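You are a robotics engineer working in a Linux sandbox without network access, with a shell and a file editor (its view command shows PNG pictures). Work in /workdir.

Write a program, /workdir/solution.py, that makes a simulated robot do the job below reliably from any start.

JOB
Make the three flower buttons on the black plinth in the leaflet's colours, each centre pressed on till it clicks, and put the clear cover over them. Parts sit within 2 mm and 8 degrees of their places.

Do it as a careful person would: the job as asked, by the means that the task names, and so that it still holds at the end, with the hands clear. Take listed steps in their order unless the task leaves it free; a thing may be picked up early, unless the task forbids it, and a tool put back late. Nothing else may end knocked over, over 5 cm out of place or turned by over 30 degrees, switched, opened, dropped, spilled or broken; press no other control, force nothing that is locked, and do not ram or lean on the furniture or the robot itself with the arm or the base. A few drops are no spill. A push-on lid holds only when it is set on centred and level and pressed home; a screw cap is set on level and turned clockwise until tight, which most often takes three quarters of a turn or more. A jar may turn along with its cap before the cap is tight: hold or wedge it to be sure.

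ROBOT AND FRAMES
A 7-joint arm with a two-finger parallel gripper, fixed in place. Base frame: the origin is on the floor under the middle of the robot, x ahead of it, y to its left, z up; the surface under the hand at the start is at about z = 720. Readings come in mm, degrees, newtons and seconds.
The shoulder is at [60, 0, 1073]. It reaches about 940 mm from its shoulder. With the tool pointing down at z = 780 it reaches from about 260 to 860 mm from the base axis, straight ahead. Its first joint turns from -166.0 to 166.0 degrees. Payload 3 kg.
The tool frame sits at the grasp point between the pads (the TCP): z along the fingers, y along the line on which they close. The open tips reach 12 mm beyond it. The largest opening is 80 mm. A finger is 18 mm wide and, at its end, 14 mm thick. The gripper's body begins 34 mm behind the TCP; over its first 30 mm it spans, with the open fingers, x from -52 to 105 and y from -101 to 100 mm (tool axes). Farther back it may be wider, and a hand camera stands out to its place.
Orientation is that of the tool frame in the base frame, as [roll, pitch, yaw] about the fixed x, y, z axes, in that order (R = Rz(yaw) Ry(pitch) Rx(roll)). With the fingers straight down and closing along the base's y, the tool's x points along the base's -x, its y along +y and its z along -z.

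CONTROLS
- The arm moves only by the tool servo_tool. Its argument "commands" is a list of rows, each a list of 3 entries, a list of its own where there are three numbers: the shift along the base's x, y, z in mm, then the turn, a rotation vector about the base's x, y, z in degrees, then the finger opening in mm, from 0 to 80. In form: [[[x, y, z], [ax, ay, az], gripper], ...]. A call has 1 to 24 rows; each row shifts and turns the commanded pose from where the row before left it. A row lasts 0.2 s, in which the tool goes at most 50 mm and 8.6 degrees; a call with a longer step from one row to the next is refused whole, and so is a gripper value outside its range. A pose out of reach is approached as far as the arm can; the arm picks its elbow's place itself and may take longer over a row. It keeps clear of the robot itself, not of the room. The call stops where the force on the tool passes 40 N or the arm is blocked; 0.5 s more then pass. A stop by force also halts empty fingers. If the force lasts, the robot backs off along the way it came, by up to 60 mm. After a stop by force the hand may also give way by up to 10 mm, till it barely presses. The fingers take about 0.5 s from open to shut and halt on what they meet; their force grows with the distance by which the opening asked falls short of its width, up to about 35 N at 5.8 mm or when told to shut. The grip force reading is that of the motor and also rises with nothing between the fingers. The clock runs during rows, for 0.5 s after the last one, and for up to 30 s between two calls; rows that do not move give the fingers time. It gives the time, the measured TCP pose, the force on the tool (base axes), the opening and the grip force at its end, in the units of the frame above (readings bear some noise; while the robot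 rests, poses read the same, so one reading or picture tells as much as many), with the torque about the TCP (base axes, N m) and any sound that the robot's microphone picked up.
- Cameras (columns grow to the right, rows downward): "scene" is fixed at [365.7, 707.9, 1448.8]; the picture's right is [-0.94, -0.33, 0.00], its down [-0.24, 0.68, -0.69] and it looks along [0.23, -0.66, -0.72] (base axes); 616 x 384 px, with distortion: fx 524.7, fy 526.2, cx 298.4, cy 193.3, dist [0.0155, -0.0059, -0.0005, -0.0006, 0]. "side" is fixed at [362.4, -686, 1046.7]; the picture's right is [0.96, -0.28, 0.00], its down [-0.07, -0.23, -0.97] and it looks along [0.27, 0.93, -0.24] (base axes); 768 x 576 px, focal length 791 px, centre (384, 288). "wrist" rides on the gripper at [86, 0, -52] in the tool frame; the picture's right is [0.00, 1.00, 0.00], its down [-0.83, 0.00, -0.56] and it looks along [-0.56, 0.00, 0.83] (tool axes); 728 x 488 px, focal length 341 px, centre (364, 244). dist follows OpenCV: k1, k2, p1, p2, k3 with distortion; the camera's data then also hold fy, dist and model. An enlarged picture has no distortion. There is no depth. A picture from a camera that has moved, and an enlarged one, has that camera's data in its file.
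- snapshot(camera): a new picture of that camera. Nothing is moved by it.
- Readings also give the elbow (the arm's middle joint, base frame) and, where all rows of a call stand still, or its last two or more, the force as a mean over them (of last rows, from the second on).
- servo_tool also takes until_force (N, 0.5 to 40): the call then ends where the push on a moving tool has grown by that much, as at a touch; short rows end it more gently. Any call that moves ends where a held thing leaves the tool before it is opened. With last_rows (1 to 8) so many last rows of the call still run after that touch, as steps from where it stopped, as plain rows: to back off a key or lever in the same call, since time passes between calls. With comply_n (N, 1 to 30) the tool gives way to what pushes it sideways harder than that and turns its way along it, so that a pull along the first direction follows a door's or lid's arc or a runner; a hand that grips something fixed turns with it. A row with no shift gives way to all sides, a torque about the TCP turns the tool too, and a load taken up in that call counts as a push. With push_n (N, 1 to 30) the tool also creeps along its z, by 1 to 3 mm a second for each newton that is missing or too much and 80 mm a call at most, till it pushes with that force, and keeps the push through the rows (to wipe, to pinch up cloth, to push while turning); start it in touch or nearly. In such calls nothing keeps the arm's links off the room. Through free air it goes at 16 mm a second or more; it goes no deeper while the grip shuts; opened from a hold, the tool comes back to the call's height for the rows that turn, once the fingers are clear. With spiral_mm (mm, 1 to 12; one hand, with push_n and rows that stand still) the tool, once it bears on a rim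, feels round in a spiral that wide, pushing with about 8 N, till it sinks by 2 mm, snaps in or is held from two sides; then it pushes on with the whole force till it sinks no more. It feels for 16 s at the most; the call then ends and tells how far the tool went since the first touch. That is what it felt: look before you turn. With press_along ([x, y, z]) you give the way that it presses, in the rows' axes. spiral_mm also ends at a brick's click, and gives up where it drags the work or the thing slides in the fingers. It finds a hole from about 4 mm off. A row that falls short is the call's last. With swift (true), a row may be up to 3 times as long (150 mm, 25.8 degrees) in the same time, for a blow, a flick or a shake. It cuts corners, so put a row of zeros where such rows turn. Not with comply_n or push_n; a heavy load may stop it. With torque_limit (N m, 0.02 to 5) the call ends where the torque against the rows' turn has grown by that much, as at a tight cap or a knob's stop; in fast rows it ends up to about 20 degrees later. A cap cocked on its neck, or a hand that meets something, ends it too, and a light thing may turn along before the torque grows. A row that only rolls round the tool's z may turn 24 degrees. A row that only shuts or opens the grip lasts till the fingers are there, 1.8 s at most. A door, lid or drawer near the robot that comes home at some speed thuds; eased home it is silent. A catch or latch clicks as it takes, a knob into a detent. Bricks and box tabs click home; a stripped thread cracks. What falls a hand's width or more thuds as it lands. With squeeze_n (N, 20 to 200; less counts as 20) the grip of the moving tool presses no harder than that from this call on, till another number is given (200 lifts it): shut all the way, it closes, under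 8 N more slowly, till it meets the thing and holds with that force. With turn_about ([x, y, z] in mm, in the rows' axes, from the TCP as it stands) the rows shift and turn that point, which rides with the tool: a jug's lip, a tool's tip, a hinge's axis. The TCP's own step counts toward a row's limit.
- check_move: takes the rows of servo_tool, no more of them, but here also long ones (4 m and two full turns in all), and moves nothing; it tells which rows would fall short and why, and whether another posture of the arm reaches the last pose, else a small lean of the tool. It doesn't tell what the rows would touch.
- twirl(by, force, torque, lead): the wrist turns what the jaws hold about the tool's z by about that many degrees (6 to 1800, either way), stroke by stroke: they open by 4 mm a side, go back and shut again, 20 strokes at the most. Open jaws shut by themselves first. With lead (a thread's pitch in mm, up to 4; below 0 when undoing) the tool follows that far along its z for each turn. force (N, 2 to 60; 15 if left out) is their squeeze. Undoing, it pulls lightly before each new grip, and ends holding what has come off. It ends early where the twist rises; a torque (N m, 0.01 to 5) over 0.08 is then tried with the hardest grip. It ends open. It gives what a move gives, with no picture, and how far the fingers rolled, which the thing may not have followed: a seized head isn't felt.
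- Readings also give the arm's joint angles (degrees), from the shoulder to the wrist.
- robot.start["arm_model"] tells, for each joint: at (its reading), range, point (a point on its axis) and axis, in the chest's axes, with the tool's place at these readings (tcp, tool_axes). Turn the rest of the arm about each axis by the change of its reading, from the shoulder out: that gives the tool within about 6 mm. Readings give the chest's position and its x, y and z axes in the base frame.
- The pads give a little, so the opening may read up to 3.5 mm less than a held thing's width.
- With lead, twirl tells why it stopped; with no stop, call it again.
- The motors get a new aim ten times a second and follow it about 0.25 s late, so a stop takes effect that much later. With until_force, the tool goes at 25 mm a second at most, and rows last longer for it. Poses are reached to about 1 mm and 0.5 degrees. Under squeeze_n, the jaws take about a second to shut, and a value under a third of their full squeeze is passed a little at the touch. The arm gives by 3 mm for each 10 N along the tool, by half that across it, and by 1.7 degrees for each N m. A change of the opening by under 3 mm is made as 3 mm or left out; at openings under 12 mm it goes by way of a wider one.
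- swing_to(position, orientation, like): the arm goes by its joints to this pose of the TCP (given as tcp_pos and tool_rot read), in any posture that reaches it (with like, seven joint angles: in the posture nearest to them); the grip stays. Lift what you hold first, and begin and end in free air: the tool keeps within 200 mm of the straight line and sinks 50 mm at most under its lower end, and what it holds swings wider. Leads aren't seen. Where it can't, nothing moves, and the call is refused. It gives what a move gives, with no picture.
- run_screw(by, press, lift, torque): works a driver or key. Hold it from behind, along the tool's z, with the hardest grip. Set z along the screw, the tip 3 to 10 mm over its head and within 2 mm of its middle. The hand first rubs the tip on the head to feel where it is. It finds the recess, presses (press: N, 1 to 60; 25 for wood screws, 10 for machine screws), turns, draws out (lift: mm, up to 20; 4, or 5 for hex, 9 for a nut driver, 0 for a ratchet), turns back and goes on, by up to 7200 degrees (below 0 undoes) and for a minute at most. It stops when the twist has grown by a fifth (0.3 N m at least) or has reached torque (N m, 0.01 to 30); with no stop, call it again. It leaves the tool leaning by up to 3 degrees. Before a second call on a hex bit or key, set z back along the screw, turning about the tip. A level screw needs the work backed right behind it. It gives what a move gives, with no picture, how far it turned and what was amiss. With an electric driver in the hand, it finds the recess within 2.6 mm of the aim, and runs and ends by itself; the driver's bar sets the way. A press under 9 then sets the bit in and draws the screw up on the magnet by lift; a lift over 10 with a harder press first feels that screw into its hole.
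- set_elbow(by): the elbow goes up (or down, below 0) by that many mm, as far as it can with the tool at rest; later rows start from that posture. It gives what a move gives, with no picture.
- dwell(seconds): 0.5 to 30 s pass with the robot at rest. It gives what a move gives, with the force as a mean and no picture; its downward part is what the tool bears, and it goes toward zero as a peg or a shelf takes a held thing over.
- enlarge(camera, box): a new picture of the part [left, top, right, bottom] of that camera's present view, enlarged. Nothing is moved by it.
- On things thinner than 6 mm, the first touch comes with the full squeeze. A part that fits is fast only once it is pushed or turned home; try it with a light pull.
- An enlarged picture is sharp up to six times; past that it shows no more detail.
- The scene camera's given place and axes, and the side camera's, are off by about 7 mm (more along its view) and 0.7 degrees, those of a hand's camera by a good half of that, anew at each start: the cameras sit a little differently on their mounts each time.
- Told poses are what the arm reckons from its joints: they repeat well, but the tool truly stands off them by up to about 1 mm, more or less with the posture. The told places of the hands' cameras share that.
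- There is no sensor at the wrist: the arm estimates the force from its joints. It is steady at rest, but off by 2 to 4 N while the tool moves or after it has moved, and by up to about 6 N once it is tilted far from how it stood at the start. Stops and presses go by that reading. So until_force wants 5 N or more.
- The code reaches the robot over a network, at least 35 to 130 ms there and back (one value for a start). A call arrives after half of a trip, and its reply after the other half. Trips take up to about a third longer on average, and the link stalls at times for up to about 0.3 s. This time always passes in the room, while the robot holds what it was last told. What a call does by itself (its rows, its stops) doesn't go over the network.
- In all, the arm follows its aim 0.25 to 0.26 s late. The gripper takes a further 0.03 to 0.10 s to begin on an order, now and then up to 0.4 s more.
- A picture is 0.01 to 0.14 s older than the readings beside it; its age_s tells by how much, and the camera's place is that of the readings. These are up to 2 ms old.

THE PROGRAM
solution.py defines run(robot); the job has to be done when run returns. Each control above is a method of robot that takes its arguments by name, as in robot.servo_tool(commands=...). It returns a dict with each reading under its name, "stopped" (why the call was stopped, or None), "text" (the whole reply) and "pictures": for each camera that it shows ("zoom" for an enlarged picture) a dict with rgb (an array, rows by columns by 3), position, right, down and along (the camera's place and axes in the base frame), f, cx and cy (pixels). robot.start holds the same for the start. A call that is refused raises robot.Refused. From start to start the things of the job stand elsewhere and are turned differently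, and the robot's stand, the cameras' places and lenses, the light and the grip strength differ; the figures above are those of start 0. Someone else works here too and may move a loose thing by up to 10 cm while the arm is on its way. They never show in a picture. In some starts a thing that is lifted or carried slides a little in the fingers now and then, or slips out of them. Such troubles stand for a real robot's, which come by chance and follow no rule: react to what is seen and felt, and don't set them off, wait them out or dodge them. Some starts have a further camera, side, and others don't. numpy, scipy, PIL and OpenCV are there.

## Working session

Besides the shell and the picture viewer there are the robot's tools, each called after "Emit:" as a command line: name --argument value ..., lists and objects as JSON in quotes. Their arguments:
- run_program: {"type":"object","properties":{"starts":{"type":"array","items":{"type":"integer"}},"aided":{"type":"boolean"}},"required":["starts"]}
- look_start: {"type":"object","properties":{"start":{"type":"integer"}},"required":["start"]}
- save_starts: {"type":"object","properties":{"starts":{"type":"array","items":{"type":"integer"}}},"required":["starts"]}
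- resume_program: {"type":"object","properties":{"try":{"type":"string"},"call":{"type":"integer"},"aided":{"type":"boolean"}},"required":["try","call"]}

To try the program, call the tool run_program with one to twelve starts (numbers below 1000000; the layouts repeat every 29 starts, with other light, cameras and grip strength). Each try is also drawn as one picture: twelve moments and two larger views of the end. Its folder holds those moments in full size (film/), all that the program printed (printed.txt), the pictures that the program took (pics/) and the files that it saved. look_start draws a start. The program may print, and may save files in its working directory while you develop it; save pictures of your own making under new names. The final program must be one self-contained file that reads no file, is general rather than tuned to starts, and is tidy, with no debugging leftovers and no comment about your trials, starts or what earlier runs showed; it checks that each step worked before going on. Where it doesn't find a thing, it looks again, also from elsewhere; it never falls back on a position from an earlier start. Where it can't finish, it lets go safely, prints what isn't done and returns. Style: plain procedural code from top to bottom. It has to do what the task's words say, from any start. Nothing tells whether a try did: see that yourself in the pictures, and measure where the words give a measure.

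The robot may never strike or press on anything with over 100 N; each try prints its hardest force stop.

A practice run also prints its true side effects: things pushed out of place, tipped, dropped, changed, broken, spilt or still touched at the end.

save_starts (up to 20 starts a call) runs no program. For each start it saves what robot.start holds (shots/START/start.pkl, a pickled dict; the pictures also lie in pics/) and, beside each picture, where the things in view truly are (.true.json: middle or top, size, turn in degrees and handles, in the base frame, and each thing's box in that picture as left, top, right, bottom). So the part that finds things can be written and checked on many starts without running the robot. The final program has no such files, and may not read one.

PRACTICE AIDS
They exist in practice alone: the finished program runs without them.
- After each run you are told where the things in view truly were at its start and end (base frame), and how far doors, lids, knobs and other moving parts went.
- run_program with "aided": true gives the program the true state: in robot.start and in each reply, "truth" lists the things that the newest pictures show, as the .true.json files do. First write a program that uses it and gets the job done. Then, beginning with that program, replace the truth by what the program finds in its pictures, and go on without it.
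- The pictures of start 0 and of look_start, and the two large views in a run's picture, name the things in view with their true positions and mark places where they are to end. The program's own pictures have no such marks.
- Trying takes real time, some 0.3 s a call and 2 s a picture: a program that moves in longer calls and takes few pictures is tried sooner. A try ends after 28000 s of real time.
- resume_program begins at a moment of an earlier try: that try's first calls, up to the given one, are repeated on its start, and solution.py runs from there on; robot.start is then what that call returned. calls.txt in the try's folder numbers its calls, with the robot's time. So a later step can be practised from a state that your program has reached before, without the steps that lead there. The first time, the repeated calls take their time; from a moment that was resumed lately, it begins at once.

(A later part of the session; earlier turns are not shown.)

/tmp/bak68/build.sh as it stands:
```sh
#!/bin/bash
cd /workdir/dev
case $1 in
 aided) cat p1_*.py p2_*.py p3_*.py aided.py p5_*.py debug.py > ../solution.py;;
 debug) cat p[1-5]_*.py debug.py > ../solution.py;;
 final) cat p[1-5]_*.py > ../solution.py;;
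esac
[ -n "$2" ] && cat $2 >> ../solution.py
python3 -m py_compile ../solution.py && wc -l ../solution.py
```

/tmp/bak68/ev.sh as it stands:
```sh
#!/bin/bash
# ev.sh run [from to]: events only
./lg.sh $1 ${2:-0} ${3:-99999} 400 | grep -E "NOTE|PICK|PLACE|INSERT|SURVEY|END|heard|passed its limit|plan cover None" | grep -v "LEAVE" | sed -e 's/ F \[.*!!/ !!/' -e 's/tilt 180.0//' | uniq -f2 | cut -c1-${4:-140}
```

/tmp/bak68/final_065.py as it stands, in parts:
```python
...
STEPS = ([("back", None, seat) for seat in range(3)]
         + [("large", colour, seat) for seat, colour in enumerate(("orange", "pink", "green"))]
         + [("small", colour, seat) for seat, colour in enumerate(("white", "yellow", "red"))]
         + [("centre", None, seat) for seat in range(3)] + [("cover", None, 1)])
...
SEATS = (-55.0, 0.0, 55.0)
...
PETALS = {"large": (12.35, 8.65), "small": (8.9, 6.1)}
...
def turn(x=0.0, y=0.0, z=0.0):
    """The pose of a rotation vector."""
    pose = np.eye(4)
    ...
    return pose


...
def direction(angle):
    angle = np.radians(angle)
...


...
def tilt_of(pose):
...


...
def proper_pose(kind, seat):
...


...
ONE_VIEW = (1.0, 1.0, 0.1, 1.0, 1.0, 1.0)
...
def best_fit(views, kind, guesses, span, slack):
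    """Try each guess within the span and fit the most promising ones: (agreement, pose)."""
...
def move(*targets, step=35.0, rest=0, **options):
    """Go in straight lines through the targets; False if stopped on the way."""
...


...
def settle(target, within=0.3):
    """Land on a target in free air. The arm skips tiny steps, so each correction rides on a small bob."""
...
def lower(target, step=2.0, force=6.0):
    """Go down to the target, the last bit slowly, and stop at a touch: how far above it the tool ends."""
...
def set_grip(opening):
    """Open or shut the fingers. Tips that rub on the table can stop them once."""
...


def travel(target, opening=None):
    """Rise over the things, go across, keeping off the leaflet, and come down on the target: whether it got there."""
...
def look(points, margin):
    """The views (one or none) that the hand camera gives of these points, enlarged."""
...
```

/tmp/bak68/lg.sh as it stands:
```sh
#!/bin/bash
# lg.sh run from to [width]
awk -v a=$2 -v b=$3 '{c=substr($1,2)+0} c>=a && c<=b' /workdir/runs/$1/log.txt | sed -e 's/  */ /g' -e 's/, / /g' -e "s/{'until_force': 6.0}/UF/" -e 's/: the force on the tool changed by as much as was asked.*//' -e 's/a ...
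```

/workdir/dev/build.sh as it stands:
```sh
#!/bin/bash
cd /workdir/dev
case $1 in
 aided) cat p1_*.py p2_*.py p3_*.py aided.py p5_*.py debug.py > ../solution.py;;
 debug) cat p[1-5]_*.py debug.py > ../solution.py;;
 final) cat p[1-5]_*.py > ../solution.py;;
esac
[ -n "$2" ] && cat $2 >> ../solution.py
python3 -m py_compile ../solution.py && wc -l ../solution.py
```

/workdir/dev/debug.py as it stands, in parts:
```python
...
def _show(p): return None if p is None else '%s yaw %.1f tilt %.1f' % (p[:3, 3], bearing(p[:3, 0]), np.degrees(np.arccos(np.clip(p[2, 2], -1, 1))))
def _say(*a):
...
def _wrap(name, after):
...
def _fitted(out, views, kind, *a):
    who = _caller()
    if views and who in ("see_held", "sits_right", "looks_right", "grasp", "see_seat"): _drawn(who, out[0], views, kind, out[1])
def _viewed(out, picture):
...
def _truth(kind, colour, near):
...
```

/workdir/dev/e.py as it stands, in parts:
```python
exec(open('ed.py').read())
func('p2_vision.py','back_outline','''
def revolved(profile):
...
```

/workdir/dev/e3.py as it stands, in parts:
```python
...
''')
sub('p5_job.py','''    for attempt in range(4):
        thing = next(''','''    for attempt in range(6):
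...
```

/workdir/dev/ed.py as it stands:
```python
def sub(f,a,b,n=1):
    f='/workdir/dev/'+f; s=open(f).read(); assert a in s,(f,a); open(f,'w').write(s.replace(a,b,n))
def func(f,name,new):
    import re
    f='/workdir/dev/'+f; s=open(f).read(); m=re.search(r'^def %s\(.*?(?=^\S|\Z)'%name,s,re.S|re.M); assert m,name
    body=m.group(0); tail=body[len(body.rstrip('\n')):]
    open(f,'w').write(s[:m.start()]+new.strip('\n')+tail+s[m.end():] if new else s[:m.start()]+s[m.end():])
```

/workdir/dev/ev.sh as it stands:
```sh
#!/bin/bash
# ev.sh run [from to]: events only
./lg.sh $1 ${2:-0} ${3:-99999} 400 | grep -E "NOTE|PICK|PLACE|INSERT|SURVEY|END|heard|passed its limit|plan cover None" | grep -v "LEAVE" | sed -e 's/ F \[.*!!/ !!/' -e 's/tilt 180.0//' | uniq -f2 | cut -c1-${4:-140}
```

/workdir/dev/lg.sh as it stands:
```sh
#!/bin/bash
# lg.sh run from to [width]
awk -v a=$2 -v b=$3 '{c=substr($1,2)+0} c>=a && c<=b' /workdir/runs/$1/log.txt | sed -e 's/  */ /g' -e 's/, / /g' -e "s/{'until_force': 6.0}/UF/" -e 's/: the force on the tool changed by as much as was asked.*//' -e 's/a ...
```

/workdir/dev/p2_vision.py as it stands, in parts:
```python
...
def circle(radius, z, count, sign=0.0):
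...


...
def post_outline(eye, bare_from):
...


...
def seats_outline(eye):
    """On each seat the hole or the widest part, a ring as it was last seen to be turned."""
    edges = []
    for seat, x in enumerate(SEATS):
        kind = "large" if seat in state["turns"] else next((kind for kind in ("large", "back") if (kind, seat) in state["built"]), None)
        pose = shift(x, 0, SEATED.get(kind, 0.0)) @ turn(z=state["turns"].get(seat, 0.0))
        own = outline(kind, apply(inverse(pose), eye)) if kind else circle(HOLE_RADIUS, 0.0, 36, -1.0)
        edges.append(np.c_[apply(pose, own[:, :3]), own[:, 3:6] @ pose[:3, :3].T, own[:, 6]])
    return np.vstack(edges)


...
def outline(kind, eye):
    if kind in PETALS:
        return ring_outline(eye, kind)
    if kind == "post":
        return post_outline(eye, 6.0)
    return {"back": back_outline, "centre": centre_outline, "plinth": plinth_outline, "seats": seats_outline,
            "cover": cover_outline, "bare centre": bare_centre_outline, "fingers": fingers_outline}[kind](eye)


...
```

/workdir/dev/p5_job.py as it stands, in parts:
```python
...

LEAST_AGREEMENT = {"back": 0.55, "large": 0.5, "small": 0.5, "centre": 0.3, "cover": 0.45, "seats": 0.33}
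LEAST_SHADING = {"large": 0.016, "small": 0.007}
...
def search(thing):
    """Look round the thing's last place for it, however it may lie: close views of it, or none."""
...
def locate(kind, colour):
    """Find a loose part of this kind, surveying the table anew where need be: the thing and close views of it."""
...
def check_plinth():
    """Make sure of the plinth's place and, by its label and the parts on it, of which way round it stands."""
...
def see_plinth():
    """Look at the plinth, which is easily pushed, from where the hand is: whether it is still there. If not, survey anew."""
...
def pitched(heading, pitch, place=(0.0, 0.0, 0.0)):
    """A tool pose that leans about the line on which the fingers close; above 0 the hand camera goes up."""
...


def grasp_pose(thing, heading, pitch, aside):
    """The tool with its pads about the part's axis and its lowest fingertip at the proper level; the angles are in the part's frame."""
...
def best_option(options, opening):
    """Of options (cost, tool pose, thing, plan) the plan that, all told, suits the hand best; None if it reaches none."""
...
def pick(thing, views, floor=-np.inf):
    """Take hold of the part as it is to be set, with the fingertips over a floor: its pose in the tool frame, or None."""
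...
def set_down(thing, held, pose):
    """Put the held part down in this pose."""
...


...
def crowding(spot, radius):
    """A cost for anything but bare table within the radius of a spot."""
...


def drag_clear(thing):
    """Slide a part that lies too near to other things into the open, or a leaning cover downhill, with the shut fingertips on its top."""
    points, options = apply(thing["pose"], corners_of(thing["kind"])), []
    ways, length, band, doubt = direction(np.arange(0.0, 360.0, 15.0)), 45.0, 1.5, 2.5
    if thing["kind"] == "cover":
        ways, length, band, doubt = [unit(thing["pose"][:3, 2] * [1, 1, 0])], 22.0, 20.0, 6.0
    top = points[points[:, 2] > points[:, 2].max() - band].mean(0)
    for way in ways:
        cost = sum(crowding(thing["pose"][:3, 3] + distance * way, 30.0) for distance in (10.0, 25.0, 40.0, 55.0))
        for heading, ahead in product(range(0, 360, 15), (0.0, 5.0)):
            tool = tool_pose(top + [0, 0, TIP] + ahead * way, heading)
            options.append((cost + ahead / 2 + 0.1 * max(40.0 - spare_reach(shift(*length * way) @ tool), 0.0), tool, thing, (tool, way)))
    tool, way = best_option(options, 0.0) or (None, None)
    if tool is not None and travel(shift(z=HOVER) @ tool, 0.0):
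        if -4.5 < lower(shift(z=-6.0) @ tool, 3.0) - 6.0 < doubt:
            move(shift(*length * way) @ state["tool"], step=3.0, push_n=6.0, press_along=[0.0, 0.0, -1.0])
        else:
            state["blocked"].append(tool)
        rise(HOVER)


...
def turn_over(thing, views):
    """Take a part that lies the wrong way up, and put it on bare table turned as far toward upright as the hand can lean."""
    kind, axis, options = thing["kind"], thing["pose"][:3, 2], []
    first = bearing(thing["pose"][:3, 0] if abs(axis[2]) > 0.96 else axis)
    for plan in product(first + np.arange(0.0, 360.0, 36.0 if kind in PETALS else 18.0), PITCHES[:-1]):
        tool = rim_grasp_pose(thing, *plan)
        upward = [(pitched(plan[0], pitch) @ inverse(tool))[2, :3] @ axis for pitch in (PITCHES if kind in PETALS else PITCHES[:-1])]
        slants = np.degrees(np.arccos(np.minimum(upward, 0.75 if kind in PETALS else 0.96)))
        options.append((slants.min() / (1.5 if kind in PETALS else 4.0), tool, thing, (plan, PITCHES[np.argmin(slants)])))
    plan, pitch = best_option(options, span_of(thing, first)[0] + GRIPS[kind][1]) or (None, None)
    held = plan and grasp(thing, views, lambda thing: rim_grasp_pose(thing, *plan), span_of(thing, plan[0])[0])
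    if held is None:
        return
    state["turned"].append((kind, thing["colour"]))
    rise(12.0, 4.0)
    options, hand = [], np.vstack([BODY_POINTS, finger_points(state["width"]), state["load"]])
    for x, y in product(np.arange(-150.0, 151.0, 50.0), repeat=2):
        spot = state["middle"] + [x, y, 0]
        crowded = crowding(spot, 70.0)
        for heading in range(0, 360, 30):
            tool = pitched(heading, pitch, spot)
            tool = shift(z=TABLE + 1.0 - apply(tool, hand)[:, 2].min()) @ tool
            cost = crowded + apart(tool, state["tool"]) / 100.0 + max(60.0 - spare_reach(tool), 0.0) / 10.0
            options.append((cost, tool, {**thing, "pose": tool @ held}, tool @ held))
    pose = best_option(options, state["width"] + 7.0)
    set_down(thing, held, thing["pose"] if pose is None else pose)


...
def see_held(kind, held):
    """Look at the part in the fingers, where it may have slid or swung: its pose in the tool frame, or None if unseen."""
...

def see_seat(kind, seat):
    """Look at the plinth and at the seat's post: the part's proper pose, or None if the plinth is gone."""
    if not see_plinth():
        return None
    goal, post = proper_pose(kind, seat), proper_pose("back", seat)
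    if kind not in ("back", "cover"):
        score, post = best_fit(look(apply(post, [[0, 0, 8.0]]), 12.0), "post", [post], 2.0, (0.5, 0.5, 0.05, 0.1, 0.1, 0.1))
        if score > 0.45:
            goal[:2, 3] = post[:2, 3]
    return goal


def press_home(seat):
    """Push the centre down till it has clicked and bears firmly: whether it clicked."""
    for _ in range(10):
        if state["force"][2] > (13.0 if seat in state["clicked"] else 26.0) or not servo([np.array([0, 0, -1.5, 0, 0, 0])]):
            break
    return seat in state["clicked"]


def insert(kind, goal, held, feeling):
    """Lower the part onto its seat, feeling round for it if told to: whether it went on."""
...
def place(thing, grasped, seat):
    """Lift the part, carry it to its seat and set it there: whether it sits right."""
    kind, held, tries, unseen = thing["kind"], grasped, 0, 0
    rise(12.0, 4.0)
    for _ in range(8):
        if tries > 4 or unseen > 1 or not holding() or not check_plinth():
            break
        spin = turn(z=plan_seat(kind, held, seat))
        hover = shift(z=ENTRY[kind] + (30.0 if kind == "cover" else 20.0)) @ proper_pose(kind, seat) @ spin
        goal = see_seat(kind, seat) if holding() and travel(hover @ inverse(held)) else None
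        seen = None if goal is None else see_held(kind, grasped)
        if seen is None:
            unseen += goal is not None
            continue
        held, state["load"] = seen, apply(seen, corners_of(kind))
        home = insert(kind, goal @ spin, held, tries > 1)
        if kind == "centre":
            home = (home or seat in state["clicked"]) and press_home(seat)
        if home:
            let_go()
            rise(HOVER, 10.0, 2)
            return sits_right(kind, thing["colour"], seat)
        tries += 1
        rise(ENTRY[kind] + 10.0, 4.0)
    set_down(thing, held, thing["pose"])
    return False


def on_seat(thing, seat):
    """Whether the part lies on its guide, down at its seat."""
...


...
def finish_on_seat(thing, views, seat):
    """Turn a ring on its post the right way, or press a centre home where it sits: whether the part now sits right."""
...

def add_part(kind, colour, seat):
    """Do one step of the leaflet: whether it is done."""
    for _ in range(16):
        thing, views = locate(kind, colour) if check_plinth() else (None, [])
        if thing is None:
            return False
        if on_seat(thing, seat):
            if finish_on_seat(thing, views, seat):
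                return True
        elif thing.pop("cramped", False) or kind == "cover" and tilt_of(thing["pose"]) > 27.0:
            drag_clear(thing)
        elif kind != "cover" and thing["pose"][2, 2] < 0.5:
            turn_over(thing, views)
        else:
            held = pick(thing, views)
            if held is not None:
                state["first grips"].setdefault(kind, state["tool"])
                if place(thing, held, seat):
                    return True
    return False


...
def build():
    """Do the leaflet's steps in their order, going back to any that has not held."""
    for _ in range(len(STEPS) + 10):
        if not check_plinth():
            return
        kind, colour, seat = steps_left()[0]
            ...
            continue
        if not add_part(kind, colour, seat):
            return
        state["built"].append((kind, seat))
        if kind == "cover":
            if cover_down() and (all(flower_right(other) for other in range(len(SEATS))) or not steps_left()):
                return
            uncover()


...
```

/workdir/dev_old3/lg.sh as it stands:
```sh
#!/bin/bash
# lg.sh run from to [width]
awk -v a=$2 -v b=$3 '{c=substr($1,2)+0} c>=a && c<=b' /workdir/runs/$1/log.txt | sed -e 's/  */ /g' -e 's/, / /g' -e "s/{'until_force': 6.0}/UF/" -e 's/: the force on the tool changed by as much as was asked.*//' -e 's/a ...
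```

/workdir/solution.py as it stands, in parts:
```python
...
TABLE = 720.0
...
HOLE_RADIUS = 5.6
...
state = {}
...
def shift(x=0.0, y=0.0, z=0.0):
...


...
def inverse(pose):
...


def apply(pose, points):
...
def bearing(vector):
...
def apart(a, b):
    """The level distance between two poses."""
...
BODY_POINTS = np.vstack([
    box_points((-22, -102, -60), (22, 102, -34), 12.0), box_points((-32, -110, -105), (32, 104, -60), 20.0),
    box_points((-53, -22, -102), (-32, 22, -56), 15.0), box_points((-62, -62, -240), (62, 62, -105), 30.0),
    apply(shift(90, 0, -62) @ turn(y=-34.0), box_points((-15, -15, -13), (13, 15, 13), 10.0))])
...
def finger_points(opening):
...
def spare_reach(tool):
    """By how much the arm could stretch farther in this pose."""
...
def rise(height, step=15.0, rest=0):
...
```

```bash
cd /workdir/dev; cat > /tmp/e1.py <<'E'
exec(open('/workdir/dev/ed.py').read())
sub('p2_vision.py','''    if kind == "post":
        return post_outline(eye, 6.0)
''','''    if kind == "post":
        return post_outline(eye, 6.0)
    if kind == "hole":
        return circle(HOLE_RADIUS, 0.0, 36, -1.0)
''')
sub('p2_vision.py','''        kind = "large" if seat in state["turns"] else next((kind for kind in ("large", "back") if (kind, seat) in state["built"]), None)
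''','''        kind = "large" if seat in state["turns"] else next((kind for kind in ("large", "back") if (kind, seat) in state["built"]), "hole")
''')
sub('p2_vision.py','''        own = outline(kind, apply(inverse(pose), eye)) if kind else circle(HOLE_RADIUS, 0.0, 36, -1.0)
''','''        own = outline(kind, apply(inverse(pose), eye))
''')
sub('p5_job.py','''    state["turned"].append((kind, thing["colour"]))
    rise(12.0, 4.0)
    options, hand = [], np.vstack([BODY_POINTS, finger_points(state["width"]), state["load"]])
    for x, y in product(np.arange(-150.0, 151.0, 50.0), repeat=2):
        spot = state["middle"] + [x, y, 0]
        crowded = crowding(spot, 70.0)
        for heading in range(0, 360, 30):
            tool = pitched(heading, pitch, spot)
            tool = shift(z=TABLE + 1.0 - apply(tool, hand)[:, 2].min()) @ tool
            cost = crowded + apart(tool, state["tool"]) / 100.0 + max(60.0 - spare_reach(tool), 0.0) / 10.0
            options.append((cost, tool, {**thing, "pose": tool @ held}, tool @ held))
    pose = best_option(options, state["width"] + 7.0)
    set_down(thing, held, thing["pose"] if pose is None else pose)
''','''    state["turned"].append((kind, thing["colour"]))
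    put_aside(thing, held, pitch)
''')
sub('p5_job.py','''def drag_clear(thing):''','''def put_aside(thing, held, pitch=None):
    """Put the held part down on bare table: level, or with the tool at this pitch."""
    pitch = bearing(-held[2::-2, 2] * [1, -1]) if pitch is None else pitch
    rise(12.0, 4.0)
    options, hand = [], np.vstack([BODY_POINTS, finger_points(state["width"]), state["load"]])
    for x, y in product(np.arange(-150.0, 151.0, 50.0), repeat=2):
        spot = state["middle"] + [x, y, 0]
        crowded = crowding(spot, 70.0)
        for heading in range(0, 360, 30):
            tool = pitched(heading, pitch, spot)
            tool = shift(z=TABLE + 1.0 - apply(tool, hand)[:, 2].min()) @ tool
            cost = crowded + apart(tool, state["tool"]) / 100.0 + max(60.0 - spare_reach(tool), 0.0) / 10.0
            options.append((cost, tool, {**thing, "pose": tool @ held}, tool @ held))
    pose = best_option(options, state["width"] + 7.0)
    set_down(thing, held, thing["pose"] if pose is None else pose)


def drag_clear(thing):''')
E
python3 /tmp/e1.py; ./build.sh final >/dev/null; cp final_065.py ../solution.py; cat p[1-5]_*.py > /tmp/s.py; cd /tmp; python3 - <<'E'
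import s, numpy as np
for p in (-20,15):
    held=s.inverse(s.pitched(30,p)); print(p, s.bearing(-held[2::-2,2]), s.bearing(-held[2::-2,2]*[1,-1]))
E
cd /workdir/dev; sed -n '/^def obstacles/,/^def /p' p[1-5]_*.py | head -16; sed -n '/^def in_sight/,/^def /p' p2_vision.py | head -24;  sed -n '/^def tones/,/^def /p' p2_vision.py | head -16
```

```text
-20 20.000000000000007 -20.000000000000007
15 -14.999999999999993 14.999999999999993
def obstacles():
    """Kind and pose of all that is known to stand on the table."""
    seated = [(kind, proper_pose(kind, seat)) for kind, seat in state["built"]]
    return [("plinth", state["plinth"])] + seated + [(thing["kind"], thing["pose"]) for thing in state["things"]]


def clearance(tool, opening, work):
def in_sight(view, points, with_load=True):
    """Which points lie in the picture and are not behind a finger or the load."""
    seen = in_picture(view, points)
    into_tool = inverse(view["tool"])
    eye = apply(into_tool, view["pose"][:3, 3])
    rays = apply(into_tool, points) - eye + 1e-9
    for low, high in screens(view, with_load):
        a, b = (low - 0.3 - eye) / rays, (high + 0.3 - eye) / rays
        enter, leave = np.minimum(a, b).max(-1), np.maximum(a, b).min(-1)
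        seen &= ~((enter < leave) & (enter < 1.0))
    return seen


def tones(view, kind):
def tones(view, kind):
    """Log brightness and two colour shares, weighted for the edges of this kind of thing."""
    if "tones" not in view:
        rgb = cv2.GaussianBlur(view["rgb"].astype(np.float32), (0, 0), 0.8) + 10.0
        total = rgb.sum(2)
        view["tones"] = np.dstack([np.log(total), (rgb[..., 0] - rgb[..., 1]) / total,
                                   (rgb[..., 1] - rgb[..., 2]) / total])
    weights = (0.35, 4.0, 4.0) if kind in PETALS else (1.0, 1.5, 1.5)
    return view["tones"] * np.float32(weights)


def edge_field(image, blur, faint):
```

```bash
cd /workdir/dev; cat > /tmp/e2.py <<'E'
exec(open('/workdir/dev/ed.py').read())
sub('p5_job.py','bearing(-held[2::-2, 2] * [1, -1]) if pitch','-bearing(-held[2::-2, 2]) if pitch')
func('p5_job.py','see_seat','''def see_seat(kind, seat):
    """Look at the plinth and at the seat's post: the part's proper pose, or None if the plinth is gone or the back is out of its hole."""
    if not see_plinth():
        return None
    goal, post = proper_pose(kind, seat), proper_pose("back", seat)
    if kind not in ("back", "cover"):
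        views = look(apply(post, [[0, 0, 8.0]]), 12.0)
        score, post = best_fit(views, "post", [post], 2.0, (0.5, 0.5, 0.05, 0.1, 0.1, 0.1))
        if score > 0.45:
            goal[:2, 3] = post[:2, 3]
        elif best_fit(views, "hole", [state["plinth"] @ shift(SEATS[seat])], 1.0, ONE_VIEW)[0] > LEAST_AGREEMENT["hole"]:
            state["built"].remove(("back", seat))
            return None
    return goal


def unsupported(kind, seat):
    """Whether the back that this part goes on is out of its hole."""
    return kind not in ("back", "cover") and ("back", seat) not in state["built"]
''')
sub('p5_job.py','"seats": 0.33}','"seats": 0.33, "hole": 0.6}')
sub('p5_job.py','''        seen = None if goal is None else see_held(kind, grasped)
''','''        if unsupported(kind, seat):
            put_aside(thing, held)
            return False
        seen = None if goal is None else see_held(kind, grasped)
''')
func('p5_job.py','add_part','''def take(thing, views):
    """Pick the part up if it lies so that it can be set, else make it lie better: its pose in the tool frame, or None."""
    kind = thing["kind"]
    if thing.pop("cramped", False) or kind == "cover" and tilt_of(thing["pose"]) > 27.0:
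        drag_clear(thing)
    elif kind != "cover" and thing["pose"][2, 2] < 0.5:
        turn_over(thing, views)
    else:
        return pick(thing, views)
    return None


def add_part(kind, colour, seat):
    """Do one step of the leaflet: whether it is done."""
    for _ in range(16):
        thing, views = locate(kind, colour) if not unsupported(kind, seat) and check_plinth() else (None, [])
        if thing is None:
            return False
        if on_seat(thing, seat):
            if finish_on_seat(thing, views, seat):
                return True
            continue
        held = take(thing, views)
        if held is not None:
            state["first grips"].setdefault(kind, state["tool"])
            if place(thing, held, seat):
                return True
    return False


def take_apart(seat):
    """Put aside the rings that were thrown off the seat with its back, so that the button can be begun again."""
    pose = proper_pose("back", seat)
    rings = [(kind, colour) for kind, colour, own in STEPS[::-1] if own == seat and kind in PETALS and (kind, seat) in state["built"]]
    state["built"] = [step for step in state["built"] if step[1] != seat]
    for kind, colour in rings:
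        thing = {"kind": kind, "colour": colour, "pose": pose, "fallen": True}
        state["things"].insert(0, thing)
        for _ in range(5):
            views = search(thing)
            if not views:
                break
            pose, held = thing["pose"], take(thing, views)
            if held is not None:
                put_aside(thing, held)
                break
    state["things"].insert(0, {"kind": "back", "colour": None, "pose": pose, "fallen": True})
''')
sub('p5_job.py','''        if not add_part(kind, colour, seat):
            return
        state["built"].append((kind, seat))
''','''        if not add_part(kind, colour, seat):
            if not unsupported(kind, seat):
                return
            take_apart(seat)
            continue
        state["built"].append((kind, seat))
''')
E
python3 /tmp/e2.py
cat >> debug.py <<'E'
_wrap("take_apart", lambda out, s: _say('NOTE APART', s))
_wrap("put_aside", lambda out, t, *a: _say('NOTE ASIDE', t["kind"], _show(t["pose"])))
E
cat > xt.py <<'E'


# ======== development only: throw a stack out of its hole while the next part is held
_place, _thrown = place, []
def _throw(kind, seat, rng):
    thing = {"kind": "back", "colour": None, "pose": proper_pose("back", seat), "fallen": False}
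    tool = grasp_pose(thing, 90.0 * np.sign(np.cos(np.radians(bearing(state["plinth"][:3, 1]))) + 0.3), 0.0, 0.0)
    tool = min((tool @ turn(z=a) for a in (0, 90, 180, 270)), key=awkwardness)
    tool = shift(z={"large": 0.0, "small": 2.7, "centre": 5.5}[kind]) @ tool
    travel(shift(z=30.0) @ tool, 14.0); settle(shift(z=10.0) @ tool, 0.3); lower(tool); set_grip(0.0); rise(14.0, 3.0)
    way = rng.choice([10.0, 16.0, 24.0, 34.0, 55.0]) * direction(rng.choice([-90.0, 90.0, 180.0 * (seat == 0) + 0.0 if seat != 1 else 90.0]))
    move(shift(*state["plinth"][:3, :3] @ way) @ state["tool"], step=5.0); set_grip(20.0); rise(40.0)
    _say('NOTE THROW', kind, seat, way, _truth("back", None, state["tool"][:3, 3]))
_add = add_part
def add_part(kind, colour, seat):
    rng = np.random.default_rng(int(abs(state["robot"].start["pictures"]["scene"]["position"][0]) * 10))
    if not _thrown and (kind, seat) == (rng.choice(["large", "small", "small", "small", "centre"]), rng.integers(3)):
        _thrown.append(1); _throw(kind, seat, rng)
    return _add(kind, colour, seat)
E
./build.sh debug xt.py; awk 'length>140' p[1-5]_*.py | wc -l
```

```text
2087 ../solution.py
0
```

Emit:
run_program --starts '[171,172,173,174,175,176]' --aided true

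```text
start 171: the program ran to its end; ended at 968 s after 601 calls; force stops 5, the hardest at 44 N; side effects: none; picture: runs/073_start171/film.png
truly, at the start (base frame, mm): sample plinth middle [664.0, 45.0, 733.0], turned 6.0 degrees; button back middle [791.0, 144.0, 730.0], turned -88.0 degrees; large orange petal ring middle [696.0, 367.0, 742.0], turned -103.0 degrees; small white petal ring middle [755.0, 283.0, 742.0], turned -72.0 degrees; button back middle [746.0, -90.0, 730.0], turned 50.0 degrees; large pink petal ring middle [770.0, 351.0, 742.0], turned -86.0 degrees; small yellow petal ring middle [608.0, 316.0, 742.0], turned -55.0 degrees; button back middle [918.0, -27.0, 730.0], turned -1.0 degrees; large green petal ring middle [624.0, 384.0, 742.0], turned -69.0 degrees; small red petal ring middle [682.0, 300.0, 742.0], turned -38.0 degrees; clear cover middle [862.0, 178.0, 737.0], turned -97.0 degrees; button centre middle [853.0, 6.0, 725.0], turned 129.0 degrees; button centre middle [623.0, -74.0, 725.0], turned -28.0 degrees; button centre middle [739.0, 182.0, 725.0], turned 50.0 degrees; peg board middle [689.0, 336.0, 733.0], turned -103.0 degrees
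truly, at the end (base frame, mm): sample plinth middle [664.0, 45.0, 733.0], turned 6.0 degrees; button back middle [665.0, 45.0, 751.0], turned -93.0 degrees; large orange petal ring middle [609.0, 38.0, 751.0], turned -137.0 degrees; small white petal ring middle [610.0, 38.0, 754.0], turned -101.0 degrees; button back middle [610.0, 39.0, 751.0], turned 123.0 degrees; large pink petal ring middle [663.0, 44.0, 751.0], turned -137.0 degrees; small yellow petal ring middle [664.0, 44.0, 754.0], turned -101.0 degrees; button back middle [720.0, 51.0, 751.0], turned 29.0 degrees; large green petal ring middle [720.0, 50.0, 751.0], turned -65.0 degrees; small red petal ring middle [719.0, 50.0, 754.0], turned -101.0 degrees; clear cover middle [664.0, 45.0, 757.0], turned -174.0 degrees; button centre middle [610.0, 39.0, 761.0], turned 83.0 degrees; button centre middle [665.0, 45.0, 761.0], turned -13.0 degrees; button centre middle [720.0, 51.0, 761.0], turned 40.0 degrees; parts rail middle [765.0, -45.0, 729.0], turned 0.0 degrees; green sieve middle [680.0, -207.0, 734.0], turned -81.0 degrees

start 172: the program ran to its end; ended at 858 s after 544 calls; force stops 0; side effects: none; picture: runs/073_start172/film.png
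truly, at the start (base frame, mm): sample plinth middle [558.0, 16.0, 733.0], turned 15.0 degrees; button back middle [522.0, -150.0, 730.0], turned -179.0 degrees; large orange petal ring middle [649.0, 307.0, 742.0], turned -120.0 degrees; small white petal ring middle [680.0, 209.0, 742.0], turned -89.0 degrees; button back middle [765.0, -159.0, 730.0], turned -172.0 degrees; large pink petal ring middle [715.0, 270.0, 742.0], turned -103.0 degrees; small yellow petal ring middle [550.0, 284.0, 742.0], turned -72.0 degrees; button back middle [538.0, -105.0, 730.0], turned -57.0 degrees; large green petal ring middle [585.0, 344.0, 742.0], turned -86.0 degrees; small red petal ring middle [616.0, 247.0, 742.0], turned -55.0 degrees; clear cover middle [760.0, 30.0, 737.0], turned -99.0 degrees; button centre middle [795.0, -180.0, 725.0], turned 84.0 degrees; button centre middle [484.0, -125.0, 725.0], turned 36.0 degrees; button centre middle [704.0, -177.0, 725.0], turned 41.0 degrees; parts rail middle [665.0, -95.0, 729.0], turned 0.0 degrees; peg board middle [633.0, 279.0, 733.0], turned -120.0 degrees
truly, at the end (base frame, mm): sample plinth middle [558.0, 16.0, 733.0], turned 15.0 degrees; button back middle [558.0, 16.0, 751.0], turned -165.0 degrees; large orange petal ring middle [504.0, 1.0, 751.0], turned -130.0 degrees; small white petal ring middle [505.0, 2.0, 754.0], turned -95.0 degrees; button back middle [611.0, 30.0, 751.0], turned 39.0 degrees; large pink petal ring middle [558.0, 15.0, 751.0], turned -129.0 degrees; small yellow petal ring middle [558.0, 15.0, 754.0], turned -93.0 degrees; button back middle [505.0, 2.0, 751.0], turned -52.0 degrees; large green petal ring middle [611.0, 29.0, 751.0], turned -56.0 degrees; small red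 petal ring middle [611.0, 29.0, 754.0], turned -92.0 degrees; clear cover middle [558.0, 16.0, 757.0], turned -165.0 degrees; button centre middle [505.0, 2.0, 761.0], turned 92.0 degrees; button centre middle [558.0, 16.0, 761.0], turned 47.0 degrees; button centre middle [611.0, 30.0, 761.0], turned 91.0 degrees; parts rail middle [665.0, -95.0, 729.0], turned 0.0 degrees; peg board middle [633.0, 279.0, 733.0], turned -120.0 degrees

start 173: the program ran to its end; ended at 923 s after 597 calls; force stops 0; side effects: none; picture: runs/073_start173/film.png
truly, at the start (base frame, mm): sample plinth middle [559.0, 115.0, 733.0], turned -75.0 degrees; button back middle [572.0, -99.0, 730.0], turned -50.0 degrees; large orange petal ring middle [602.0, 368.0, 742.0], turned -105.0 degrees; small white petal ring middle [657.0, 281.0, 742.0], turned -74.0 degrees; button back middle [699.0, 157.0, 730.0], turned -135.0 degrees; large pink petal ring middle [675.0, 348.0, 742.0], turned -88.0 degrees; small yellow petal ring middle [513.0, 320.0, 742.0], turned -57.0 degrees; button back middle [651.0, -104.0, 730.0], turned 101.0 degrees; large green petal ring middle [531.0, 387.0, 742.0], turned -71.0 degrees; small red petal ring middle [585.0, 301.0, 742.0], turned -40.0 degrees; clear cover middle [775.0, 88.0, 737.0], turned -98.0 degrees; button centre middle [654.0, 148.0, 725.0], turned -157.0 degrees; button centre middle [684.0, 59.0, 725.0], turned 42.0 degrees; button centre middle [442.0, -94.0, 725.0], turned 52.0 degrees; parts rail middle [691.0, -60.0, 729.0], turned 4.0 degrees; peg board middle [594.0, 336.0, 733.0], turned -105.0 degrees
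truly, at the end (base frame, mm): sample plinth middle [560.0, 115.0, 733.0], turned -75.0 degrees; button back middle [575.0, 62.0, 751.0], turned -35.0 degrees; large orange petal ring middle [546.0, 167.0, 751.0], turned -75.0 degrees; small white petal ring middle [547.0, 169.0, 754.0], turned 33.0 degrees; button back middle [560.0, 115.0, 751.0], turned -174.0 degrees; large pink petal ring middle [561.0, 116.0, 751.0], turned 69.0 degrees; small yellow petal ring middle [561.0, 115.0, 754.0], turned 33.0 degrees; button back middle [546.0, 168.0, 751.0], turned -154.0 degrees; large green petal ring middle [574.0, 62.0, 751.0], turned -147.0 degrees; small red petal ring middle [574.0, 62.0, 754.0], turned -111.0 degrees; clear cover middle [561.0, 115.0, 757.0], turned 105.0 degrees; button centre middle [546.0, 168.0, 761.0], turned -149.0 degrees; button centre middle [560.0, 115.0, 761.0], turned 47.0 degrees; button centre middle [575.0, 62.0, 761.0], turned 74.0 degrees; parts rail middle [691.0, -60.0, 729.0], turned 4.0 degrees; green sieve middle [580.0, -207.0, 734.0], turned -81.0 degrees

start 174: the program ran to its end; ended at 1041 s after 693 calls; force stops 19, the hardest at 48 N; side effects: none; picture: runs/073_start174/film.png
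truly, at the start (base frame, mm): sample plinth middle [544.0, 162.0, 733.0], turned 0.0 degrees; button back middle [706.0, 70.0, 730.0], turned -160.0 degrees; large orange petal ring middle [599.0, 338.0, 742.0], turned -87.0 degrees; small white petal ring middle [678.0, 273.0, 742.0], turned -56.0 degrees; button back middle [639.0, 46.0, 730.0], turned 107.0 degrees; large pink petal ring middle [674.0, 342.0, 742.0], turned -70.0 degrees; small yellow petal ring middle [528.0, 265.0, 742.0], turned -39.0 degrees; button back middle [745.0, -133.0, 730.0], turned -66.0 degrees; large green petal ring middle [524.0, 334.0, 742.0], turned -53.0 degrees; small red petal ring middle [603.0, 269.0, 742.0], turned -22.0 degrees; clear cover middle [774.0, 108.0, 737.0], turned -86.0 degrees; button centre middle [782.0, -64.0, 725.0], turned -152.0 degrees; button centre middle [671.0, -112.0, 725.0], turned -86.0 degrees; button centre middle [825.0, -109.0, 725.0], turned -112.0 degrees; peg board middle [600.0, 305.0, 733.0], turned -87.0 degrees
truly, at the end (base frame, mm): sample plinth middle [544.0, 162.0, 733.0], turned 0.0 degrees; button back middle [544.0, 162.0, 751.0], turned -97.0 degrees; large orange petal ring middle [489.0, 161.0, 751.0], turned -72.0 degrees; small white petal ring middle [489.0, 161.0, 754.0], turned -108.0 degrees; button back middle [489.0, 162.0, 751.0], turned 131.0 degrees; large pink petal ring middle [545.0, 160.0, 751.0], turned -72.0 degrees; small yellow petal ring middle [545.0, 161.0, 754.0], turned -36.0 degrees; button back middle [598.0, 162.0, 751.0], turned -41.0 degrees; large green petal ring middle [598.0, 161.0, 751.0], turned -71.0 degrees; small red petal ring middle [599.0, 161.0, 754.0], turned -35.0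 degrees; clear cover middle [774.0, 108.0, 737.0], turned -86.0 degrees; button centre middle [544.0, 162.0, 761.0], turned -134.0 degrees; button centre middle [489.0, 162.0, 761.0], turned -57.0 degrees; button centre middle [825.0, -109.0, 725.0], turned -112.0 degrees; peg board middle [600.0, 305.0, 733.0], turned -87.0 degrees; parts rail middle [665.0, -45.0, 729.0], turned 0.0 degrees
Not done: button 3: centre
Not done: the cover

start 175: the program ran to its end; ended at 2252 s after 928 calls; force stops 0; side effects: none; picture: runs/073_start175/film.png
truly, at the start (base frame, mm): sample plinth middle [589.0, 104.0, 733.0], turned 120.0 degrees; button back middle [804.0, -44.0, 730.0], turned -98.0 degrees; large orange petal ring middle [589.0, 375.0, 742.0], turned -62.0 degrees; small white petal ring middle [689.0, 350.0, 742.0], turned -31.0 degrees; button back middle [591.0, -87.0, 730.0], turned -117.0 degrees; large pink petal ring middle [656.0, 411.0, 742.0], turned -45.0 degrees; small yellow petal ring middle [557.0, 279.0, 742.0], turned -14.0 degrees; button back middle [802.0, -150.0, 730.0], turned 88.0 degrees; large green petal ring middle [524.0, 340.0, 742.0], turned -28.0 degrees; small red petal ring middle [623.0, 315.0, 742.0], turned 3.0 degrees; clear cover middle [774.0, 116.0, 737.0], turned -79.0 degrees; button centre middle [771.0, -133.0, 725.0], turned 82.0 degrees; button centre middle [507.0, -43.0, 725.0], turned -105.0 degrees; button centre middle [466.0, 47.0, 725.0], turned -14.0 degrees; green sieve middle [580.0, -207.0, 734.0], turned -81.0 degrees; orange sieve middle [580.0, -327.0, 734.0], turned -96.0 degrees
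truly, at the end (base frame, mm): sample plinth middle [589.0, 104.0, 733.0], turned 120.0 degrees; button back middle [562.0, 152.0, 751.0], turned -52.0 degrees; large orange petal ring middle [449.0, 238.0, 730.0], turned -59.0 degrees; small white petal ring middle [448.0, 238.0, 733.0], turned -95.0 degrees; button back middle [448.0, 240.0, 730.0], turned 0.0 degrees; large pink petal ring middle [588.0, 103.0, 751.0], turned -168.0 degrees; small yellow petal ring middle [588.0, 103.0, 754.0], turned -132.0 degrees; button back middle [589.0, 104.0, 751.0], turned 120.0 degrees; large green petal ring middle [562.0, 151.0, 751.0], turned -96.0 degrees; small red petal ring middle [563.0, 151.0, 754.0], turned -60.0 degrees; clear cover middle [774.0, 116.0, 737.0], turned -79.0 degrees; button centre middle [647.0, 242.0, 725.0], turned 117.0 degrees; button centre middle [507.0, -43.0, 725.0], turned -105.0 degrees; button centre middle [466.0, 47.0, 725.0], turned -14.0 degrees; parts rail middle [665.0, -45.0, 729.0], turned 0.0 degrees; green sieve middle [580.0, -207.0, 734.0], turned -81.0 degrees
Not done: button 1: back
Not done: button 1: large orange ring
Not done: button 1: small white ring
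Not done: button 1: centre
Not done: button 2: centre
Not done: button 3: centre
Not done: the cover

start 176: the program ran to its end; ended at 777 s after 516 calls; force stops 0; side effects: none; picture: runs/073_start176/film.png
truly, at the start (base frame, mm): sample plinth middle [761.0, 124.0, 733.0], turned -4.0 degrees; button back middle [561.0, -46.0, 730.0], turned 47.0 degrees; large orange petal ring middle [709.0, 417.0, 742.0], turned -68.0 degrees; small white petal ring middle [805.0, 381.0, 742.0], turned -37.0 degrees; button back middle [765.0, 238.0, 730.0], turned 143.0 degrees; large pink petal ring middle [778.0, 445.0, 742.0], turned -51.0 degrees; small yellow petal ring middle [666.0, 325.0, 742.0], turned -20.0 degrees; button back middle [805.0, 0.0, 730.0], turned 38.0 degrees; large green petal ring middle [640.0, 389.0, 742.0], turned -34.0 degrees; small red petal ring middle [735.0, 353.0, 742.0], turned -3.0 degrees; clear cover middle [583.0, 148.0, 737.0], turned -93.0 degrees; button centre middle [719.0, 216.0, 725.0], turned 105.0 degrees; button centre middle [863.0, 42.0, 725.0], turned -18.0 degrees; button centre middle [824.0, 200.0, 725.0], turned -25.0 degrees
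truly, at the end (base frame, mm): sample plinth middle [761.0, 124.0, 733.0], turned -4.0 degrees; button back middle [706.0, 128.0, 751.0], turned 62.0 degrees; large orange petal ring middle [707.0, 127.0, 751.0], turned -78.0 degrees; small white petal ring middle [707.0, 127.0, 754.0], turned -42.0 degrees; button back middle [816.0, 121.0, 751.0], turned 117.0 degrees; large pink petal ring middle [761.0, 123.0, 751.0], turned -75.0 degrees; small yellow petal ring middle [762.0, 124.0, 754.0], turned -39.0 degrees; button back middle [761.0, 124.0, 751.0], turned 138.0 degrees; large green petal ring middle [817.0, 120.0, 751.0], turned -75.0 degrees; small red petal ring middle [817.0, 121.0, 754.0], turned 33.0 degrees; clear cover middle [761.0, 124.0, 757.0], turned 176.0 degrees; button centre middle [816.0, 121.0, 761.0], turned 67.0 degrees; button centre middle [706.0, 128.0, 761.0], turned -10.0 degrees; button centre middle [761.0, 124.0, 761.0], turned -41.0 degrees; parts rail middle [739.0, 32.0, 729.0], turned 2.0 degrees; green sieve middle [630.0, -157.0, 734.0], turned -81.0 degrees
```

```bash
cd /workdir/dev; for s in 171 174 175; do echo "== $s"; ./ev.sh 073_start$s 0 9999 125 | sed -n '/THROW/,$p' | grep -E "NOTE|limit|False|None$" | grep -v SURVEY | head -22; done
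```

```text
== 171
[194 277s] NOTE THROW small 2 [ 0. -16. 0.] [([720.0 35.0 757.0] 16.0 0)]
[216 303s] s2 g0 [720.1 52.8 778.9] [-178.3 0.2 -155.7] !! stopped in row 2: the force on the tool passed its limit at 43 N (
[218 307s] INSERT small False off [ 2.92 0.27 15.25] F [0. 2.6 3.6]
[230 318s] s2 g0 [720.4 53.0 778.7] [-178.1 -0.2 -155.6] !! stopped in row 2: the force on the tool passed its limit at 44 N 
[232 323s] INSERT small False off [ 2.53 0.48 14.91] F [-0.3 1. 1.3]
[244 334s] s2 g0 [719.9 53.1 778.9] [-177.8 -0.2 -155.6] !! stopped in row 2: the force on the tool passed its limit at 44 N 
[247 355s] INSERT small False off [ 2.05 2.54 14.79] F [-0.9 -0.6 9.2]
[259 366s] s2 g0 [720.0 53.1 778.6] [-178.3 -0.2 -155.3] !! stopped in row 2: the force on the tool passed its limit at 42 N 
[262 388s] INSERT small False off [ 2.61 3.37 15.15] F [-0.4 1.9 8.1]
[274 399s] s2 g0 [720.1 52.5 778.6] [-178.0 0.3 -155.8] !! stopped in row 2: the force on the tool passed its limit at 44 N (
[277 420s] INSERT small False off [ 3.34 1.74 15.13] F [ 0.4 -0.2 7.8]
[282 431s] PLACE small red 2 False
[297 472s] NOTE SEARCH+ small [681.22 300.95 742.19] yaw 34.2 tilt 0.1 TRUE [([682.0 300.0 742.0] -38.0 0)]
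[312 506s] NOTE ASIDE small [649.51 174.22 723.63] yaw -18.0 tilt 0.0
[312 506s] PLACE small red 2 False
[327 548s] NOTE SEARCH+ large [720.1 33.68 757. ] yaw 20.8 tilt 0.0 TRUE [([721.0 32.0 757.0] -52.0 0)]
[340 578s] NOTE ASIDE large [550.05 171.99 724.44] yaw 48.0 tilt 0.0
[340 578s] NOTE APART 2
[354 617s] NOTE SEARCH+ back [720.39 32.84 755.89] yaw -3.8 tilt 0.1 TRUE [([720.0 33.0 757.0] 30.0 0)]
[384 685s] NOTE SEARCH+ large [550.07 171.92 721.28] yaw 48.4 tilt 0.1 TRUE [([551.0 171.0 721.0] -24.0 0)]
[417 758s] NOTE SEARCH+ small [649.59 173.98 721.36] yaw 54.1 tilt 0.1 TRUE [([650.0 173.0 721.0] -90.0 0)]
[535 897s] plan cover None
== 174
[167 232s] NOTE THROW small 1 [ 0. -16. 0.] [([544.0 146.0 757.0] -146.0 0)]
[186 252s] s2 g0 [545.1 163.5 778.8] [-179.0 -0.5 -161.6] !! stopped in row 2: the force on the tool passed its limit at 40 N
[188 256s] INSERT small False off [ 1.46 0.69 13.96] F [-3.2 -0.4 0.7]
[200 266s] s2 g0 [544.6 163.5 778.7] [-178.8 -0.5 -161.6] !! stopped in row 2: the force on the tool passed its limit at 44 N
[202 270s] INSERT small False off [ 2.01 0.04 14.23] F [-1.9 -0.2 -0.2]
[213 280s] s2 g0 [544.9 163.9 779.1] [-179.1 0.0 -161.5] !! stopped in row 2: the force on the tool passed its limit at 40 N 
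[216 300s] INSERT small False off [ 0.89 2.51 14.35] F [-2.1 -2.7 8.3]
[222 306s] s2 g0 [543.7 162.7 779.1] [-179.1 -0.1 -161.3] !! stopped in row 2: the force on the tool passed its limit at 40 N
[222 306s] INSERT small False off [ 0.3 -0.81 14.38] F [-1.6 0.7 2.3]
[233 315s] s2 g0 [545.5 164.0 778.8] [-178.8 0.2 -161.1] !! stopped in row 2: the force on the tool passed its limit at 43 N 
[236 336s] INSERT small False off [ 1.99 2.7 14.18] F [-3.7 0. 7.5]
[241 345s] PLACE small yellow 1 False
[256 386s] NOTE SEARCH+ small [527.91 264.99 742.53] yaw 32.9 tilt 0.0 TRUE [([529.0 265.0 742.0] -40.0 0)]
[268 411s] s2 g0 [543.3 163.6 779.3] [179.5 -0.3 -161.4] !! stopped in row 2: the force on the tool passed its limit at 40 N 
[268 411s] INSERT small False off [ 0.08 0.7 15.48] F [-0.7 0.3 -0.6]
[278 420s] s2 g0 [545.2 163.5 779.3] [179.5 -0.2 -161.4] !! stopped in row 2: the force on the tool passed its limit at 48 N 
[280 424s] INSERT small False off [ 2.26 1.03 15.51] F [-3.7 0.7 3.2]
[290 432s] s2 g0 [544.9 164.1 779.4] [179.3 0.0 -161.4] !! stopped in row 2: the force on the tool passed its limit at 46 N (
[293 453s] INSERT small False off [ 2.52 2.5 15.73] F [-3.5 -1.2 8.4]
[303 462s] s2 g0 [545.2 163.6 779.3] [179.4 -0.1 -161.4] !! stopped in row 2: the force on the tool passed its limit at 46 N 
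[306 482s] INSERT small False off [ 0.03 1.24 15.81] F [-3.2 -0.2 6.2]
[316 491s] s2 g0 [545.2 163.1 779.6] [179.1 0.2 -161.2] !! stopped in row 2: the force on the tool passed its limit at 44 N (
== 175
[216 307s] NOTE THROW centre 0 [-24. 0. 0.] [([628.0 35.0 757.0] -38.0 0)]
[233 332s] NOTE ASIDE centre [647.24 240.63 721. ] yaw 37.5 tilt 0.0
[233 332s] PLACE centre None 0 False
[248 375s] NOTE SEARCH+ small [628.36 33.72 761.49] yaw 12.2 tilt 0.1 TRUE [([627.0 34.0 760.0] -131.0 0)]
[259 408s] NOTE ASIDE small [447.57 239.85 723.57] yaw 48.0 tilt 0.0
[287 493s] NOTE SEARCH- large [628.36 33.72 761.49] yaw 12.2 tilt 0.1 TRUE [([449.0 238.0 730.0] -59.0 0)]
[287 493s] NOTE APART 0
[315 579s] NOTE SEARCH- back [628.36 33.72 761.49] yaw 12.2 tilt 0.1 TRUE [([589.0 104.0 751.0] 120.0 0)]
[331 624s] NOTE INSP-back
[358 702s] NOTE SEARCH- back [554. 173. 729.] yaw 0.0 tilt 0.0 TRUE [([562.0 152.0 751.0] -52.0 0)]
[387 776s] NOTE INSP-back
[414 856s] NOTE SEARCH- back [554. 173. 729.] yaw 0.0 tilt 0.0 TRUE [([562.0 152.0 751.0] -52.0 0)]
[431 901s] NOTE INSP-back
[458 980s] NOTE SEARCH- back [548. 177. 729.] yaw 0.0 tilt 0.0 TRUE [([562.0 152.0 751.0] -52.0 0)]
[475 1028s] NOTE INSP-back
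[502 1106s] NOTE SEARCH- back [349. 524. 729.] yaw 0.0 tilt 0.0 TRUE [([448.0 240.0 730.0] 0.0 0)]
[542 1223s] NOTE SEARCH- back [507.47 100.77 720. ] yaw 0.0 tilt 0.0 TRUE [([562.0 152.0 751.0] -52.0 0)]
[570 1309s] NOTE SEARCH- back [507.47 280.77 720. ] yaw 0.0 tilt 0.0 TRUE [([448.0 240.0 730.0] 0.0 0)]
[598 1394s] NOTE SEARCH- back [687.47 100.77 720. ] yaw 0.0 tilt 0.0 TRUE [([589.0 104.0 751.0] 120.0 0)]
[626 1479s] NOTE SEARCH- back [687.47 280.77 720. ] yaw 0.0 tilt 0.0 TRUE [([562.0 152.0 751.0] -52.0 0)]
[654 1567s] NOTE SEARCH- back [857.47 190.77 720. ] yaw 0.0 tilt 0.0 TRUE [([589.0 104.0 751.0] 120.0 0)]
[682 1652s] NOTE SEARCH- back [796.65 357.89 720. ] yaw 0.0 tilt 0.0 TRUE [([562.0 152.0 751.0] -52.0 0)]
```

```bash
cd /workdir/dev; ./ev.sh 073_start174 316 9999 125 | grep -v -E "passed its limit|INSERT" | tail -22; ./lg.sh 073_start174 640 9999 150 | grep -v -E " s[0-9]+ " | tail -12;  grep -h "see_seat post" ../runs/073*/log.txt | awk '{print $6}' | sort -n | head -32 | tr '\n' ' '
```

```text
[577 942s] NOTE FINISH- small
[579 944s] NOTE FINISH+ small
[582 945s] NOTE FLOWER- 1
[590 956s] PICK large pink [-0.24 -1.15 7.31] yaw 162.0 
[593 960s] NOTE FINISH- large
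[595 962s] NOTE FINISH+ large
[599 964s] NOTE FLOWER- 1
[605 972s] PICK small yellow [ 0.06 0.85 10.3 ] yaw 126.0 
[608 976s] NOTE FINISH- small
[610 979s] NOTE FINISH+ small
[613 980s] NOTE FLOWER- 1
[619 989s] PICK large pink [0.41 1.15 8.34] yaw -162.0 
[622 992s] NOTE FINISH- large
[624 994s] NOTE FINISH+ large
[628 995s] NOTE FLOWER- 1
[634 1004s] PICK small yellow [ 0.11 -0.85 11.52] yaw 162.0 
[637 1008s] NOTE FINISH- small
[639 1009s] NOTE FINISH+ small
[650 1022s] PICK centre None [ 0. -0. 13.19] yaw 172.5 
[659 1032s] s1 g0 [544.5 161.3 769.6] [-180.0 0.4 -167.8] !! stops so far: 19 the hardest at 48 N
[664 1038s] PLACE centre None 1 True
[667 1040s] END done 11 cpu 141
[645 1015s] plan centre [782.19 -63.9 720.08] yaw 1.9 tilt 0.0 [352.5 0. 0. ] gap 13.0 reach 68.2 clutter 0.0
[647 1017s] grasp centre 0.72 [782.1 -63.75 720.18] yaw 1.9 tilt 0.0 | tool [ 0.08 0.37 44.62] yaw 172.4 tilt 179.8 pic 647
[650 1022s] PICK centre None [ 0. -0. 13.19] yaw 172.5 tilt 180.0
[654 1028s] see_plinth seats 0.89 [543.47 160.69 747.56] yaw -0.6 tilt 0.0 | tool [ 0.72 -0.59 48.3 ] yaw -167.3 tilt 179.8 pic 654
[654 1028s] z 747.6 747.1
[654 1028s] turns {0: 0 1: 0 2: 4}
[655 1028s] see_seat post 0.89 [544.41 161.44 750.12] yaw -0.6 tilt 0.0 | tool [-0.25 -0.04 45.74] yaw -167.3 tilt 179.8 pic 655
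[656 1028s] see_held bare centre 0.69 [-0.06 -0.03 13.19] yaw 172.5 tilt 180.0 | tool [-0.06 -0.03 13.19] yaw 172.5 tilt 180.0 pic 656
[656 1028s] HELD centre [-0.06 -0.03 13.19] yaw 172.5 tilt 180.0
[658 1032s] INSERT centre True off [ 0.14 -0.03 1.29] F [-2.3 0.6 4.2]
[664 1038s] PLACE centre None 1 True
[667 1040s] END done 11 cpu 141
0.09 0.13 0.13 0.13 0.13 0.14 0.14 0.15 0.16 0.17 0.17 0.18 0.19 0.20 0.20 0.22 0.22 0.24 0.25 0.25 0.25 0.25 0.26 0.26 0.27 0.27 0.27 0.28 0.28 0.28 0.28 0.28 
```

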